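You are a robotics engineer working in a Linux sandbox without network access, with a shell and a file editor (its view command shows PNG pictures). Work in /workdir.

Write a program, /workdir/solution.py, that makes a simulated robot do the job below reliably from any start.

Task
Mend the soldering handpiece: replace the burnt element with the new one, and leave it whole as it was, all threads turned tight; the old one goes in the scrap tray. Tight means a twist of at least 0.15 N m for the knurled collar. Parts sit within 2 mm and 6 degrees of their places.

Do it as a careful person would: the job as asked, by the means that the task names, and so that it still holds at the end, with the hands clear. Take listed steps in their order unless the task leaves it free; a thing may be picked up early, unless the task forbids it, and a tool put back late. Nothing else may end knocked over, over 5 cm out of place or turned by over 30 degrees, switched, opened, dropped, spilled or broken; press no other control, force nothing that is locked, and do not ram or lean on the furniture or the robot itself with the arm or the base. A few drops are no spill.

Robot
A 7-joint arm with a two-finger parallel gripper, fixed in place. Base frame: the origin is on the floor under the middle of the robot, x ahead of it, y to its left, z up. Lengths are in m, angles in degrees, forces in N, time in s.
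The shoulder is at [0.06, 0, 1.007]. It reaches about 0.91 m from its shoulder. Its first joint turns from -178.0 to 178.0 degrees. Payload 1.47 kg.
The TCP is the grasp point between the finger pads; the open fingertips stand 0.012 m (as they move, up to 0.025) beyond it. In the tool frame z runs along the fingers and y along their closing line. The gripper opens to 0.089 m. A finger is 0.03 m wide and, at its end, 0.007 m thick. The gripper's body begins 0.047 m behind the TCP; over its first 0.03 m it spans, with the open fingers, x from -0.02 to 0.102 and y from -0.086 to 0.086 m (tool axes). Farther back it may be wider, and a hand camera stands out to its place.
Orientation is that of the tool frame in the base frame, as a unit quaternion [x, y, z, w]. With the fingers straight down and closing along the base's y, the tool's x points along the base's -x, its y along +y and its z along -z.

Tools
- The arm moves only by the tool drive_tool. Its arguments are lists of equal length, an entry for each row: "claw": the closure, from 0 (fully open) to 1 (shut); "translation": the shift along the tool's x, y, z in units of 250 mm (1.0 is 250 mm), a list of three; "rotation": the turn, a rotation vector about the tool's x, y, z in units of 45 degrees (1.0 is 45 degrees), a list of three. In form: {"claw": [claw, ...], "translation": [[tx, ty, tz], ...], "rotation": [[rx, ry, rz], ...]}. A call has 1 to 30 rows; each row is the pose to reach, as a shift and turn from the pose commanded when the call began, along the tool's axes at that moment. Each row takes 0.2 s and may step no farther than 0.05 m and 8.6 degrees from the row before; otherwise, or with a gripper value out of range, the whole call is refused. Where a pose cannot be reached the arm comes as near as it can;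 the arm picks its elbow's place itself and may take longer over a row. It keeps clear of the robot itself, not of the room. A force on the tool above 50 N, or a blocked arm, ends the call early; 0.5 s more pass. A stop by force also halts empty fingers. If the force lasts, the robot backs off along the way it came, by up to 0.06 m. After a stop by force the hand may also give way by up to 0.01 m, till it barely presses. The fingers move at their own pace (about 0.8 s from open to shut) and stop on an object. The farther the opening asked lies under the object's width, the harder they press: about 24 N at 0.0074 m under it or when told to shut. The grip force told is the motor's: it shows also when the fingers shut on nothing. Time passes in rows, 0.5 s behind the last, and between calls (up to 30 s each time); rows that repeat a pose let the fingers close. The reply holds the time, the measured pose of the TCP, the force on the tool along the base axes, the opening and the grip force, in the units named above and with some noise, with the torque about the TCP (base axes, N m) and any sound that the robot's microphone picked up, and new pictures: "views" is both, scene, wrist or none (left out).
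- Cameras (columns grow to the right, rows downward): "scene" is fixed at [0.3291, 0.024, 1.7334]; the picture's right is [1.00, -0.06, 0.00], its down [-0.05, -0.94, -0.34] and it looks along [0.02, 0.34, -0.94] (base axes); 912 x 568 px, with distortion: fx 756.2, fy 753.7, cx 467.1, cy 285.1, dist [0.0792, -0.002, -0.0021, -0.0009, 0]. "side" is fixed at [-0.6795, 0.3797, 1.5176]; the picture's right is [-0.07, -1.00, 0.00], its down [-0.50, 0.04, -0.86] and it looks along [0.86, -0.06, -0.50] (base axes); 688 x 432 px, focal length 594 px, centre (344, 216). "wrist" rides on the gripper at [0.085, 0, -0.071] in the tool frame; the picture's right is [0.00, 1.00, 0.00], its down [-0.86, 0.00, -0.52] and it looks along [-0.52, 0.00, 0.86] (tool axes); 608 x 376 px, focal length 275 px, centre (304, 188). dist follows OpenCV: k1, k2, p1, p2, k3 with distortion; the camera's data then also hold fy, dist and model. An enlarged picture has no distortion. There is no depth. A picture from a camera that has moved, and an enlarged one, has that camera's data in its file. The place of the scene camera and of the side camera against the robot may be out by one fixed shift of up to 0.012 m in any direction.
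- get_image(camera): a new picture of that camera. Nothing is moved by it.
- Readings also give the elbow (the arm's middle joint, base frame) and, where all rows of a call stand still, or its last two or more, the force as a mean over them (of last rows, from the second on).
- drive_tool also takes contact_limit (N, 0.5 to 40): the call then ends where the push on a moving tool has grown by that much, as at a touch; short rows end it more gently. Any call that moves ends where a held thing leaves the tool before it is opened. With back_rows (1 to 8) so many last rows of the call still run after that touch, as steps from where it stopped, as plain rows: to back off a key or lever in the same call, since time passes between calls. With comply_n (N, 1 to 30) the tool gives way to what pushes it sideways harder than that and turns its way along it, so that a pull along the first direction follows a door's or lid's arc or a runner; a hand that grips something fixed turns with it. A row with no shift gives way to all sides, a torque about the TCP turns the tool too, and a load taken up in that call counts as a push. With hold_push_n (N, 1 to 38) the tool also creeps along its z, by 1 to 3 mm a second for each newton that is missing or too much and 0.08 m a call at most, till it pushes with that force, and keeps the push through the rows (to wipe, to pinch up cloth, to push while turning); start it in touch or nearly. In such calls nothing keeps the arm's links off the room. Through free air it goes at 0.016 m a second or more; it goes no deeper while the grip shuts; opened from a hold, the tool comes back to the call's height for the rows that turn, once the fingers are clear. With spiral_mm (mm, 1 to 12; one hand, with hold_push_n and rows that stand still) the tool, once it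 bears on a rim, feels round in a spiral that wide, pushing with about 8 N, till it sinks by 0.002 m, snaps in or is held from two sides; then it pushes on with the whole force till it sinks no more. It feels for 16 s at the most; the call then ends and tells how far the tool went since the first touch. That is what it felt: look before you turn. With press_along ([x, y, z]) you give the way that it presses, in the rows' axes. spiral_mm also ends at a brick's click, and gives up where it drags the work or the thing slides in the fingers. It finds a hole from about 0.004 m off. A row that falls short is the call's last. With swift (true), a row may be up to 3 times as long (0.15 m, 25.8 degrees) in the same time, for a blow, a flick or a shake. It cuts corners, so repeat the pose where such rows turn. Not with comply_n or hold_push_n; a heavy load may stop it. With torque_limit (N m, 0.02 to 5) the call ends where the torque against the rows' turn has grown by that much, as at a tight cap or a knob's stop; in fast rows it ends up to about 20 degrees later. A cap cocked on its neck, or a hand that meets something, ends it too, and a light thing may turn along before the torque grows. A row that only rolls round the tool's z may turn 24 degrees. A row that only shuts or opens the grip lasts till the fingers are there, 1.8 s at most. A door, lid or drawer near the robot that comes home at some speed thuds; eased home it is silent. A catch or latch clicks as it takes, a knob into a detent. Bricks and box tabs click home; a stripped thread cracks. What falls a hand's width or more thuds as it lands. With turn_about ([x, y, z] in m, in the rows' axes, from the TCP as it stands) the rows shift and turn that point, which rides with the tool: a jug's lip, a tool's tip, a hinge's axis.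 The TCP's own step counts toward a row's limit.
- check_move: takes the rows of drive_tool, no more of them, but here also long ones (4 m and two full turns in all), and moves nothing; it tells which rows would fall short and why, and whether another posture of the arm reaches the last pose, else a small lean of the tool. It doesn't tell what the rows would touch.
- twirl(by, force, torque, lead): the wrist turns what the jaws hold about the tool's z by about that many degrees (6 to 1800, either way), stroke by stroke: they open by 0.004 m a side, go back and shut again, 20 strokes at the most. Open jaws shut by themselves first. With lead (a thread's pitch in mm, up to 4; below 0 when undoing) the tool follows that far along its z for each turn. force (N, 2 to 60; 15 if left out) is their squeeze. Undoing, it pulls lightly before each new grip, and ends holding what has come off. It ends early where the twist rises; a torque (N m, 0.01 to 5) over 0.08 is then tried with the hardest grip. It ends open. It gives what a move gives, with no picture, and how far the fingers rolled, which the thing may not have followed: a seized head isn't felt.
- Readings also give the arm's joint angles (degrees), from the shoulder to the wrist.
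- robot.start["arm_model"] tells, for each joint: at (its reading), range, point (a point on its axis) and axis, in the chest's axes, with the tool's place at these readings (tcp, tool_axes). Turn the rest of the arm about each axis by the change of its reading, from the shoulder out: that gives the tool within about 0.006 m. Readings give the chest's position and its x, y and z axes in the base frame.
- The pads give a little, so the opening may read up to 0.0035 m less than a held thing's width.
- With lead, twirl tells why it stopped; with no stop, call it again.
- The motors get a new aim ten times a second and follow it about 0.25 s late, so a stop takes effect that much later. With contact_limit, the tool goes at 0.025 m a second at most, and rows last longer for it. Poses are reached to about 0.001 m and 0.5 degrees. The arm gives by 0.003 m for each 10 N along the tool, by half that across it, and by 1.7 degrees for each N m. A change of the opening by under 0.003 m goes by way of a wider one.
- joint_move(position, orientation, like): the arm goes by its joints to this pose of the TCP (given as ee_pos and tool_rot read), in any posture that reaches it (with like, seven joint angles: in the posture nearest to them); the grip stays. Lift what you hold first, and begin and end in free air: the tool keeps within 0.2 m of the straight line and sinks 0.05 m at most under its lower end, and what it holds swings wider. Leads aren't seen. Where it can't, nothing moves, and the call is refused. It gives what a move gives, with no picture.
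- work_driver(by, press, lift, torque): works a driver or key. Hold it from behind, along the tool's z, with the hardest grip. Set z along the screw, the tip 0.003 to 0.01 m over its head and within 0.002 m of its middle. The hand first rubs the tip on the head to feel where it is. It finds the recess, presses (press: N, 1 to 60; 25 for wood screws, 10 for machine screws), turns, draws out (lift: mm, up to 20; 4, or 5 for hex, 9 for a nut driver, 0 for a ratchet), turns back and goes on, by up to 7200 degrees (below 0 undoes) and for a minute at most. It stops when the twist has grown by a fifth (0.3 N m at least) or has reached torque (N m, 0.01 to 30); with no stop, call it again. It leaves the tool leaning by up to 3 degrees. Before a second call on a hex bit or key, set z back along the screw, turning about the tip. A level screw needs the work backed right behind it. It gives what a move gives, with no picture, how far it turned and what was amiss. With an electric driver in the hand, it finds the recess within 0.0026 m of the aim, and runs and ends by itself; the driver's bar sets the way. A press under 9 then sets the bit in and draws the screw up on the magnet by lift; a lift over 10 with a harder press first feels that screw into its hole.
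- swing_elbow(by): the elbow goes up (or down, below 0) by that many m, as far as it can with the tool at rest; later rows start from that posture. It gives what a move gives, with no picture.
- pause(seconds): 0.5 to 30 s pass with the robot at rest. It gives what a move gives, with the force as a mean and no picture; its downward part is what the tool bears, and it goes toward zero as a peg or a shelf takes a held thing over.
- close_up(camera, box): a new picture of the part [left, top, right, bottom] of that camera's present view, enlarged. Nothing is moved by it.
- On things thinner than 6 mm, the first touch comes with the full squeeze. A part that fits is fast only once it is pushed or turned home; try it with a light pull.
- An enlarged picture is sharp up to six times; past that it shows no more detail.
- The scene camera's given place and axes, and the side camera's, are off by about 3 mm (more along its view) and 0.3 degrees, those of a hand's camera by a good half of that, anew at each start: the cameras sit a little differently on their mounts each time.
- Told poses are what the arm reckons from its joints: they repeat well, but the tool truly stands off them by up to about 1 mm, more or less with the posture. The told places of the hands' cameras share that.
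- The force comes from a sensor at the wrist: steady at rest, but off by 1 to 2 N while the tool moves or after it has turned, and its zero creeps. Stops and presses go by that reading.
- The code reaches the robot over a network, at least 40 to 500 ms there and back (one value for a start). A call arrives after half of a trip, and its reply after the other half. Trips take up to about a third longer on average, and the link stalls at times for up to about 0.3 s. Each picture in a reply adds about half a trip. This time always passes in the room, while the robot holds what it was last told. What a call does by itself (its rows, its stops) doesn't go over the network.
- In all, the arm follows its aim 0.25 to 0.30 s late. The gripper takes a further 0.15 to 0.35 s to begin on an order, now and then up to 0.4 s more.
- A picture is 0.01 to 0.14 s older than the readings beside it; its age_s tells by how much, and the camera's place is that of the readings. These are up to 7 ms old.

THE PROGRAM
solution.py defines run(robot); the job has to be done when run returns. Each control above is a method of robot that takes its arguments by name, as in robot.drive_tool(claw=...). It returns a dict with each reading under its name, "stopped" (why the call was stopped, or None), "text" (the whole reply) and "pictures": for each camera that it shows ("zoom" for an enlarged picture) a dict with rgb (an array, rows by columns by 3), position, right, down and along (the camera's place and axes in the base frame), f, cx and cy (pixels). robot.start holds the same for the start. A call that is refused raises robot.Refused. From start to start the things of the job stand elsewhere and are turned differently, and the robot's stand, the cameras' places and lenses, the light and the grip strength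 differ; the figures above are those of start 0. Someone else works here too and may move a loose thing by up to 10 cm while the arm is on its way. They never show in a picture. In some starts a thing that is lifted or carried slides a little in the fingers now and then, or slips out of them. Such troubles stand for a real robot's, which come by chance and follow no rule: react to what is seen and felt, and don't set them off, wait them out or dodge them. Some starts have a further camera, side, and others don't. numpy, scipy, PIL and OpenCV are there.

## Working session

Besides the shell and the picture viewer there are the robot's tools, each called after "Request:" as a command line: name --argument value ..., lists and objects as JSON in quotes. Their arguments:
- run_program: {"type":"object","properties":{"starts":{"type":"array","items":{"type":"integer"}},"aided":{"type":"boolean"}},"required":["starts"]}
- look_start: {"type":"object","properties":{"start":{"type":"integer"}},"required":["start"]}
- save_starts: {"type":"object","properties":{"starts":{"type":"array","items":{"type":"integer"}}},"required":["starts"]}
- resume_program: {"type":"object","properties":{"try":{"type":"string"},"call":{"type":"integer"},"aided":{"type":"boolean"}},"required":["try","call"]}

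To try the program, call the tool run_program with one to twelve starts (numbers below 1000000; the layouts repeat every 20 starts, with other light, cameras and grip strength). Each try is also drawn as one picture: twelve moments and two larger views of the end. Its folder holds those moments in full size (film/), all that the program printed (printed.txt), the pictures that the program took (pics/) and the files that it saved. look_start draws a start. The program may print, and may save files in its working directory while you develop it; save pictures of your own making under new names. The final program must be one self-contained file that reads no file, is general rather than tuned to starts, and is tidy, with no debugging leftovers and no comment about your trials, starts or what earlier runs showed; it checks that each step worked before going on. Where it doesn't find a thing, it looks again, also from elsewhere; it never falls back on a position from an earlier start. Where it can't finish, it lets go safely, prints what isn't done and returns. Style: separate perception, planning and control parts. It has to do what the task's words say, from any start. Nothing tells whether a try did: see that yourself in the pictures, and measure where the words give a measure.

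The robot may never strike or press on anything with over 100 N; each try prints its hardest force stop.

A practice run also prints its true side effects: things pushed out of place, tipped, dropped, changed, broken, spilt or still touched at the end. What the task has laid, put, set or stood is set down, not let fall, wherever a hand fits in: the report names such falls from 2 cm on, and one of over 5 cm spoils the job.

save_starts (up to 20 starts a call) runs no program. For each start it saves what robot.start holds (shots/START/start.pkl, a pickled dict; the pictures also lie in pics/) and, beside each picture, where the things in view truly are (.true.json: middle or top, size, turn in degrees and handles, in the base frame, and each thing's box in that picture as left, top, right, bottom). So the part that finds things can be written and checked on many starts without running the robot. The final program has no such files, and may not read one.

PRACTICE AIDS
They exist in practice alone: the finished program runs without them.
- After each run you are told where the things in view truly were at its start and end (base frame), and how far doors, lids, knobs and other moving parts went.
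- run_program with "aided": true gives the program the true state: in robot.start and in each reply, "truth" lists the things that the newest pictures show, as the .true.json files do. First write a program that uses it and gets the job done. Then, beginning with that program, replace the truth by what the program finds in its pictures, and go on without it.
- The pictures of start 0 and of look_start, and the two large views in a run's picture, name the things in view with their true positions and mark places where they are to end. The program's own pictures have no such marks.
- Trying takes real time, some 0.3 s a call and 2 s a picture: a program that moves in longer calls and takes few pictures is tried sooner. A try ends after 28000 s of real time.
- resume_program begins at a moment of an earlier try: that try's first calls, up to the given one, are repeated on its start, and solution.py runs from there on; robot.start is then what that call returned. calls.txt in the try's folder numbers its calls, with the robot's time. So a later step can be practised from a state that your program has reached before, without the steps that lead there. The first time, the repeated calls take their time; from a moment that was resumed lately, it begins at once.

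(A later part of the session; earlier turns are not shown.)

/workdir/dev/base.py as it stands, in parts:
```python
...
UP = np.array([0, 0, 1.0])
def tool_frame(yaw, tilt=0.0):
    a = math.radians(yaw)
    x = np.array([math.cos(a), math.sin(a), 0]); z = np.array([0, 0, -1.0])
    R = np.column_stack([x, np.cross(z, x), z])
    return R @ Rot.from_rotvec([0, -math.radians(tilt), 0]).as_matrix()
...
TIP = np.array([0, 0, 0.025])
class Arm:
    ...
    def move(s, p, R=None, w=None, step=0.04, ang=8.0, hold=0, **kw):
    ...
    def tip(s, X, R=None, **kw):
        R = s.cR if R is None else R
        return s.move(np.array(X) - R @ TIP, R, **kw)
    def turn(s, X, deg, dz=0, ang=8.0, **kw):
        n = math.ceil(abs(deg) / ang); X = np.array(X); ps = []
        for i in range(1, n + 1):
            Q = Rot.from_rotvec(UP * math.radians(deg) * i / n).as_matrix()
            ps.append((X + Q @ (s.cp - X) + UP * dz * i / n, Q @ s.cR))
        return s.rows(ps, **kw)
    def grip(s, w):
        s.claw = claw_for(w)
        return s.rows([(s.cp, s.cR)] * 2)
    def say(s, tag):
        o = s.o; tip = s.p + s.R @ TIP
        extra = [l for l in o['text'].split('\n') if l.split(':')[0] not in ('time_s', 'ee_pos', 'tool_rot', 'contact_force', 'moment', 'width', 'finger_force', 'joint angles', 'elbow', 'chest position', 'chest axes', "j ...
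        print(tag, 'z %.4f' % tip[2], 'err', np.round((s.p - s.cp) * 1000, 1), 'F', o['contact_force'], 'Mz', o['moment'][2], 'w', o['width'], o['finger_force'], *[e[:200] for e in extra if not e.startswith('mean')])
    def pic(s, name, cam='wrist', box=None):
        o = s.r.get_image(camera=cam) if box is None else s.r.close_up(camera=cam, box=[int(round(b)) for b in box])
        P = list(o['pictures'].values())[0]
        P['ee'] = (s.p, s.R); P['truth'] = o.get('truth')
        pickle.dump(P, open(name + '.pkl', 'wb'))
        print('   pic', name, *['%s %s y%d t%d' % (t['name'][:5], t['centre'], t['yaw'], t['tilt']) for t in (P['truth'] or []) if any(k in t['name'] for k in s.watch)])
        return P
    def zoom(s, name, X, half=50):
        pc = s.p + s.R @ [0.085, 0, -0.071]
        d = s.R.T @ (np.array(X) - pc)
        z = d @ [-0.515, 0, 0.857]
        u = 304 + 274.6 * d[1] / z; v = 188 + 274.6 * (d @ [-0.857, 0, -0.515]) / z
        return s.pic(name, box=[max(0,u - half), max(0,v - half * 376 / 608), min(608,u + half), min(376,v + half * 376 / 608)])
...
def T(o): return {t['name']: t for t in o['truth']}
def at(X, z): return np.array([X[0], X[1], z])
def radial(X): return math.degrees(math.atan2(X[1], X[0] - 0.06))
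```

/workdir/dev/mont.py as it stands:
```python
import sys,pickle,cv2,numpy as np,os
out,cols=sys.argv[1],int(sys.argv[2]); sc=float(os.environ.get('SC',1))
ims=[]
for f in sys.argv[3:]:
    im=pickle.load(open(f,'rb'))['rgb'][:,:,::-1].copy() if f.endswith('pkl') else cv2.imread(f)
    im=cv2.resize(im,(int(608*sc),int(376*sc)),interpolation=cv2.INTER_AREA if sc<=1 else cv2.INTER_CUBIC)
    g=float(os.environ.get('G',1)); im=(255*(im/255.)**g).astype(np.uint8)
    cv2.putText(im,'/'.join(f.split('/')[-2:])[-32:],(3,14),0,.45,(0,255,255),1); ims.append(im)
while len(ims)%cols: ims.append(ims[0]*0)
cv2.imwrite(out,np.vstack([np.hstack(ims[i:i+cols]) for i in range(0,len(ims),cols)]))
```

```bash
cd /workdir; R=runs/006_start0; head -25 $R/printed.txt | cut -c1-130; G=0.7 python3 dev/mont.py m.png 3 $R/hand?.pkl $R/t?.pkl $R/new*1.pkl $R/c0.pkl $R/c2.pkl $R/c4.pkl $R/bit1.pkl
```

```text
   pic hand0 burnt [0.428, 0.371, 0.875] y-45 t0
   pic hand1 burnt [0.428, 0.371, 0.875] y-45 t0
grip old z 0.8855 err [-0.1  0.   0.4] F [-0.8, -1.1, 0.3] Mz -0.02 w 0.0059 22.9
pull z 0.9061 err [-0.1  0.4  1. ] F [0.0, 0.0, -0.3] Mz 0.0 w 0.0059 23.3 heard: pop
lay z 0.7601 err [ 1.4 -0.1  0. ] F [0.0, 0.2, 0.2] Mz 0.0 w 0.0059 23.2 stopped in row 18: the force on the tool changed by as mu
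   pic t0 burnt [0.526, 0.291, 0.757] y-138 t75
   pic t1 burnt [0.525, 0.289, 0.748] y60 t92
grip new el z 0.7955 err [-0.5 -0.2 -1.5] F [-0.1, 0.1, 0.2] Mz 0.0 w 0.0059 22.8
lift z 0.8239 err [-0.1  0.5 -1.1] F [0.1, -0.1, -0.2] Mz -0.01 w 0.0059 23.0
   pic new el1 new e [0.428, 0.371, 0.893] y-52 t0
seat z 0.8834 err [-0.3  0.5  0. ] F [-0.1, -0.5, -0.9] Mz 0.0 w 0.0059 23.8 heard: snap stopped in row 11: the force on the tool 
push z 0.8834 err [0.  0.6 3. ] F [-2.9, -2.1, 3.4] Mz 0.0 w 0.0059 22.3
   pic new el3 new e [0.428, 0.371, 0.875] y-52 t0
grip bit z 0.7701 err [0.5 0.3 0.1] F [0.2, 0.1, 0.3] Mz 0.0 w 0.0101 23.9
lift z 0.7978 err [ 0.8  0.1 -0.2] F [-0.1, 0.0, -0.5] Mz 0.0 w 0.0101 23.8
   pic bit1 coppe [0.428, 0.371, 0.944] y-39 t0
seat z 0.9003 err [0.1 0.6 0. ] F [-0.1, -0.2, 0.5] Mz 0.0 w 0.0101 23.7 stopped in row 19: the force on the tool changed by as mu
push z 0.9002 err [0.2 0.8 2.9] F [-1.4, -1.5, 5.1] Mz 0.0 w 0.0101 24.0
   pic bit3 coppe [0.428, 0.371, 0.91] y-38 t0
grip barrel z 0.7947 err [ 0.1  0.2 -0.3] F [0.1, -0.1, 0.1] Mz 0.0 w 0.0144 24.4
lift z 0.8222 err [-0.2  0.3 -0.8] F [-0.1, 0.0, -0.5] Mz 0.0 w 0.0144 24.4
   pic barrel1 steel [0.428, 0.371, 0.976] y-43 t0
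seat z 0.8950 err [0.  0.9 0. ] F [0.4, 0.2, 0.2] Mz 0.0 w 0.0144 23.5 stopped in row 17: the force on the tool changed by as much
push z 0.8950 err [0.2 1.1 3. ] F [-1.0, -1.4, 5.1] Mz 0.0 w 0.0144 24.3
   pic barrel3 steel [0.428, 0.371, 0.885] y-43 t0
```

View /workdir/m.png

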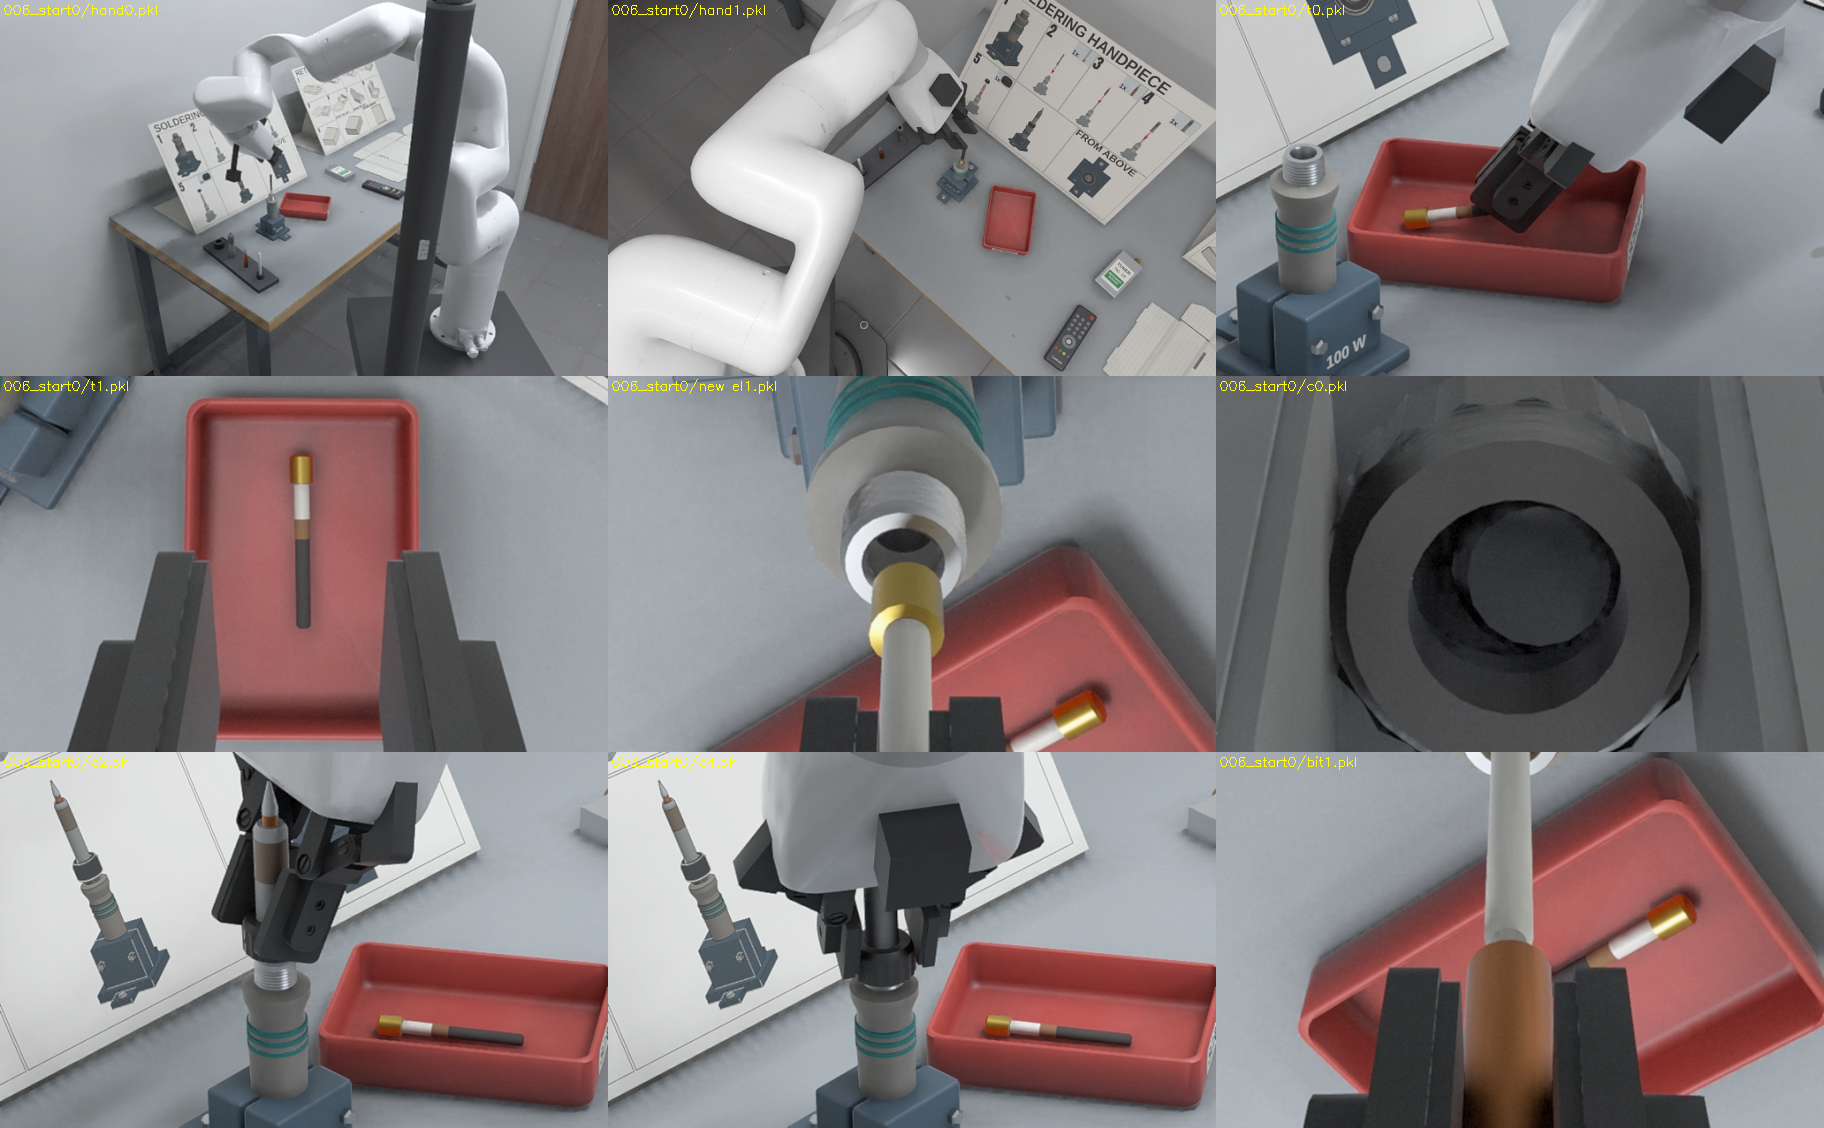

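```bash
cd /workdir && cat > dev/e6.py <<'EOF'
class Lost(Exception): pass
def run(robot):
    a = Arm(robot)
    try: go(robot, a)
    except Lost:
        robot.pause(seconds=2)
        a.watch = ('collar', 'barrel', 'bit', 'element')
        a.tip(at(a.cp, 1.02), w=0.08); a.pic('lost0'); a.pic('lost1', 'scene')
def go(robot, a):
    K = T(robot.start)
    take0 = a.take
    def take(o):
        take0(o)
        if 'heard' in o['text'] or (o['stopped'] and 'as much as was asked' not in o['stopped'] and 'torque' not in o['stopped']): a.say('!!')
        if o['stopped'] and ('left' in o['stopped'] or 'slip' in o['stopped']) or (a.claw == 1 and o['width'] < 0.002): a.say('LOST'); raise Lost
        return o
    a.take = take
    pic0 = a.pic
    def pic(name, *args, **kw):
        P = pic0(name, *args, **kw)
        for t in P['truth']:
            k = 'centre' if 'centre' in t else 'top'
            if t['name'] in K and ('rest' in t['name'] or 'scrap' in t['name'] or 'remote' in t['name'] or 'tuner' in t['name']) and np.linalg.norm(np.array(t[k]) - K[t['name']][k]) > 0.0015: print('MOVED', K[t['name']], t)
            K[t['name']] = t
        return P
    a.pic = pic
    def held(tag, name, h):
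        a.zoom(tag, a.p + a.R @ TIP - UP * h * 0.5, 70)
        t = K[name]; d = np.array(t['centre']) - UP * t['size'][2] / 2 - (a.p + a.R @ TIP - UP * h)
        print('HELD', tag, np.round(d * 1000), t['tilt'], 'SLID' if np.abs(d).max() > 0.0025 or t['tilt'] > 2 else '')
    H = np.array(K['knurled collar']['centre']); r = radial(H)
    a.watch = ()
    a.tip(at(H, 1.03) - 0.12 * at(H, 0) / np.linalg.norm(H[:2]), tool_frame(r + 80, -15))
    a.tip(at(H, 1.03) - 0.12 * at(H, 0) / np.linalg.norm(H[:2]), tool_frame(r, -35), hold=2); a.pic('over')
    def pegs():
        E = np.array(K['new element']['centre']); y = math.radians(K['new element']['yaw'] + 90)
        u = np.array([math.cos(y), math.sin(y), 0])
        if 'black peg rest' in K:
            y = math.radians(K['black peg rest']['yaw'] + 90); u = np.array([math.cos(y), math.sin(y), 0]); E = np.array(K['black peg rest']['centre']) - 0.08 * u
        return [E + u * 0.16 / 3 * i for i in range(4)]
    N, d = [], []
    for y in (45, -45):
        a.tip(at(H, 0.96), tool_frame(r + y, -12), w=0.035, hold=2); a.zoom('hp%d' % y, at(H, 0.87), 90)
        a.tip(at(H, 0.885)); a.grip(0); N.append(a.R[:2, 1]); d.append(a.R[:, 1] @ at(a.p + a.R @ TIP, 0)); a.grip(0.035); a.tip(at(H, 0.96))
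    H2 = np.linalg.solve(N, d); print('touch', H2 - H[:2]); H = at(H2, 0)
    peg = pegs(); C = (peg[0] + peg[3]) / 2
    a.tip(at(C, 0.96), tool_frame(radial(C) + 60, -25), w=0.08, hold=2); a.pic('rest'); peg = pegs()
    a.tip(at(H, 0.96), tool_frame(r - 70, -30), w=0.042)
    a.tip(at(H, 0.847), contact_limit=3); a.say('down')
    for k in range(16):
        a.grip(0)
        a.turn(H, 140, dz=0.00058)
        if k > 8:
            a.move(a.cp + UP * 0.003, hold=2)
            if (a.cp - a.p)[2] < 0.001: break
            a.move(a.cp - UP * 0.003)
        a.grip(0.04)
        a.turn(H, -140)
    a.say('free%d' % k)
    a.tip(at(H, 0.96)); held('c0', 'knurled collar', 0.002)
    a.tip(at(peg[3], 0.96), tool_frame(radial(peg[3]), -30)); a.pic('c1'); peg = pegs(); a.tip(at(peg[3], 0.79), hold=2); held('c2', 'knurled collar', 0.002)
    a.tip(at(peg[3], 0.75), contact_limit=3, step=0.002); a.say('park')
    a.grip(0.042); a.tip(at(peg[3], 0.96))
    for name, zg, foot, i in (('steel barrel', 0.89, 0.852, 2), ('copper soldering bit', 0.90, 0.882, 1)):
        h = zg - foot; n = name[:3]
        a.tip(at(H, 0.96), tool_frame(r + 30, -12), w=0.03, hold=2); a.zoom(n + '0', at(H, 0.88), 80)
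        a.tip(at(H, zg), contact_limit=4); a.grip(0)
        a.tip(at(H, 0.95 + h), hold=1); held(n + '1', name, h)
        a.tip(at(peg[i], 0.95 + h), tool_frame(radial(peg[i]) + 45, -12), hold=2); a.pic(n + '2'); peg = pegs(); P = peg[i]
        a.tip(at(P, 0.785 + h), hold=2); held(n + '3', name, h); a.pic(n + '3f')
        a.tip(at(P, 0.745 + h), contact_limit=3, step=0.002); a.say('park')
        a.grip(0.03); a.tip(at(P, 0.96))
    a.tip(at(H, 0.95), tool_frame(r + 120, 40), w=0.025, hold=2); a.zoom('old0', at(H, 0.88), 80)
    a.tip(at(H, 0.885), contact_limit=3); a.grip(0)
    a.tip(at(H, 0.905), contact_limit=20); a.tip(at(H, 0.96), hold=1); held('old1', 'burnt element', 0.045)
    S = K['scrap']['top']; a.tip(at(S, 0.96), tool_frame(radial(S), -35), hold=2); a.pic('old2')
    S = K['scrap']['top']; sy = radial(S) + (K['scrap']['yaw'] + 90 - radial(S) + 90) % 180 - 90
    a.tip(at(S, 0.96), tool_frame(sy, -35)); a.tip(at(S, 0.79), contact_limit=5); a.pic('old3')
    a.tip(at(S, 0.745), contact_limit=2, step=0.002); a.say('lay'); a.grip(0.025); a.tip(at(S, 0.96), hold=1); a.pic('old4')
    for name, zg, foot, i, entry in (('new element', 0.885, 0.84, 0, 0.852), ('copper soldering bit', 0.90, 0.882, 1, 0.91), ('steel barrel', 0.89, 0.852, 2, 0.938)):
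        h = zg - foot; n = name[:3]; P = peg[i]
        a.tip(at(P, 0.96), tool_frame(radial(P) + 45, -12), w=0.03, hold=1); a.pic(n + '4'); peg = pegs(); P = K[name]['centre']
        a.tip(at(P, 0.84), hold=2); a.zoom(n + '5', at(P, .79), 80); print(K[name]['centre'], K[name]['tilt'], peg[i]); P = K[name]['centre']
        a.tip(at(P, 0.752 + h), contact_limit=4); a.grip(0)
        a.tip(at(P, 0.95 + h)); a.tip(at(H, 0.95 + h), tool_frame(r + 30, -12)); a.tip(at(H, entry + 0.012 + h), hold=2)
        held(n + '6', name, h)
        a.tip(at(H, zg - 0.003), contact_limit=4, step=0.002); a.say('seat')
        a.grip(0.03); a.tip(at(H, 0.96), hold=1); a.zoom(n + '7', at(H, 0.88), 80)
    P = peg[3]; R = tool_frame(radial(P), -30); off = R @ [0.005, 0, 0]
    a.tip(at(P, 0.96) + off, R, w=0.045); a.tip(at(P, 0.82) + off, hold=2); a.zoom('c3', at(P, .76), 70); P = K['knurled collar']['centre']
    a.tip(at(P, 0.78) + off)
    a.tip(at(P, 0.7575) + off, contact_limit=3); a.grip(0); a.say('grip collar')
    a.tip(at(P, 0.96) + off)
    R = tool_frame(r + 70, -30); off = R @ [0.005, 0, 0]
    a.tip(at(H, 0.96) + off, R, hold=2); held('c4', 'knurled collar', 0.008)
    a.tip(at(H, 0.845) + off, contact_limit=3); a.say('collar on')
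    for k in range(14):
        if k: a.grip(0)
        a.turn(H, -140, dz=-0.00058 - (0.001 if k == 0 else 0), torque_limit=0.2)
        if a.o['stopped'] or k < 2: a.say('turn%d' % k)
        if a.o['stopped']: break
        a.grip(0.04)
        a.turn(H, 140, dz=-0.002 if k == 0 else 0)
    a.take(robot.pause(seconds=0.5)); a.say('held')
    a.grip(0.04)
    a.move(a.cp + UP * 0.12); a.zoom('end', at(H, .87), 80)
EOF
sed -i "s/^        print('   pic', name/        if s.watch: print('   pic', name/" dev/base.py
cat dev/base.py dev/e6.py > solution.py
```

```text
(no output)
```

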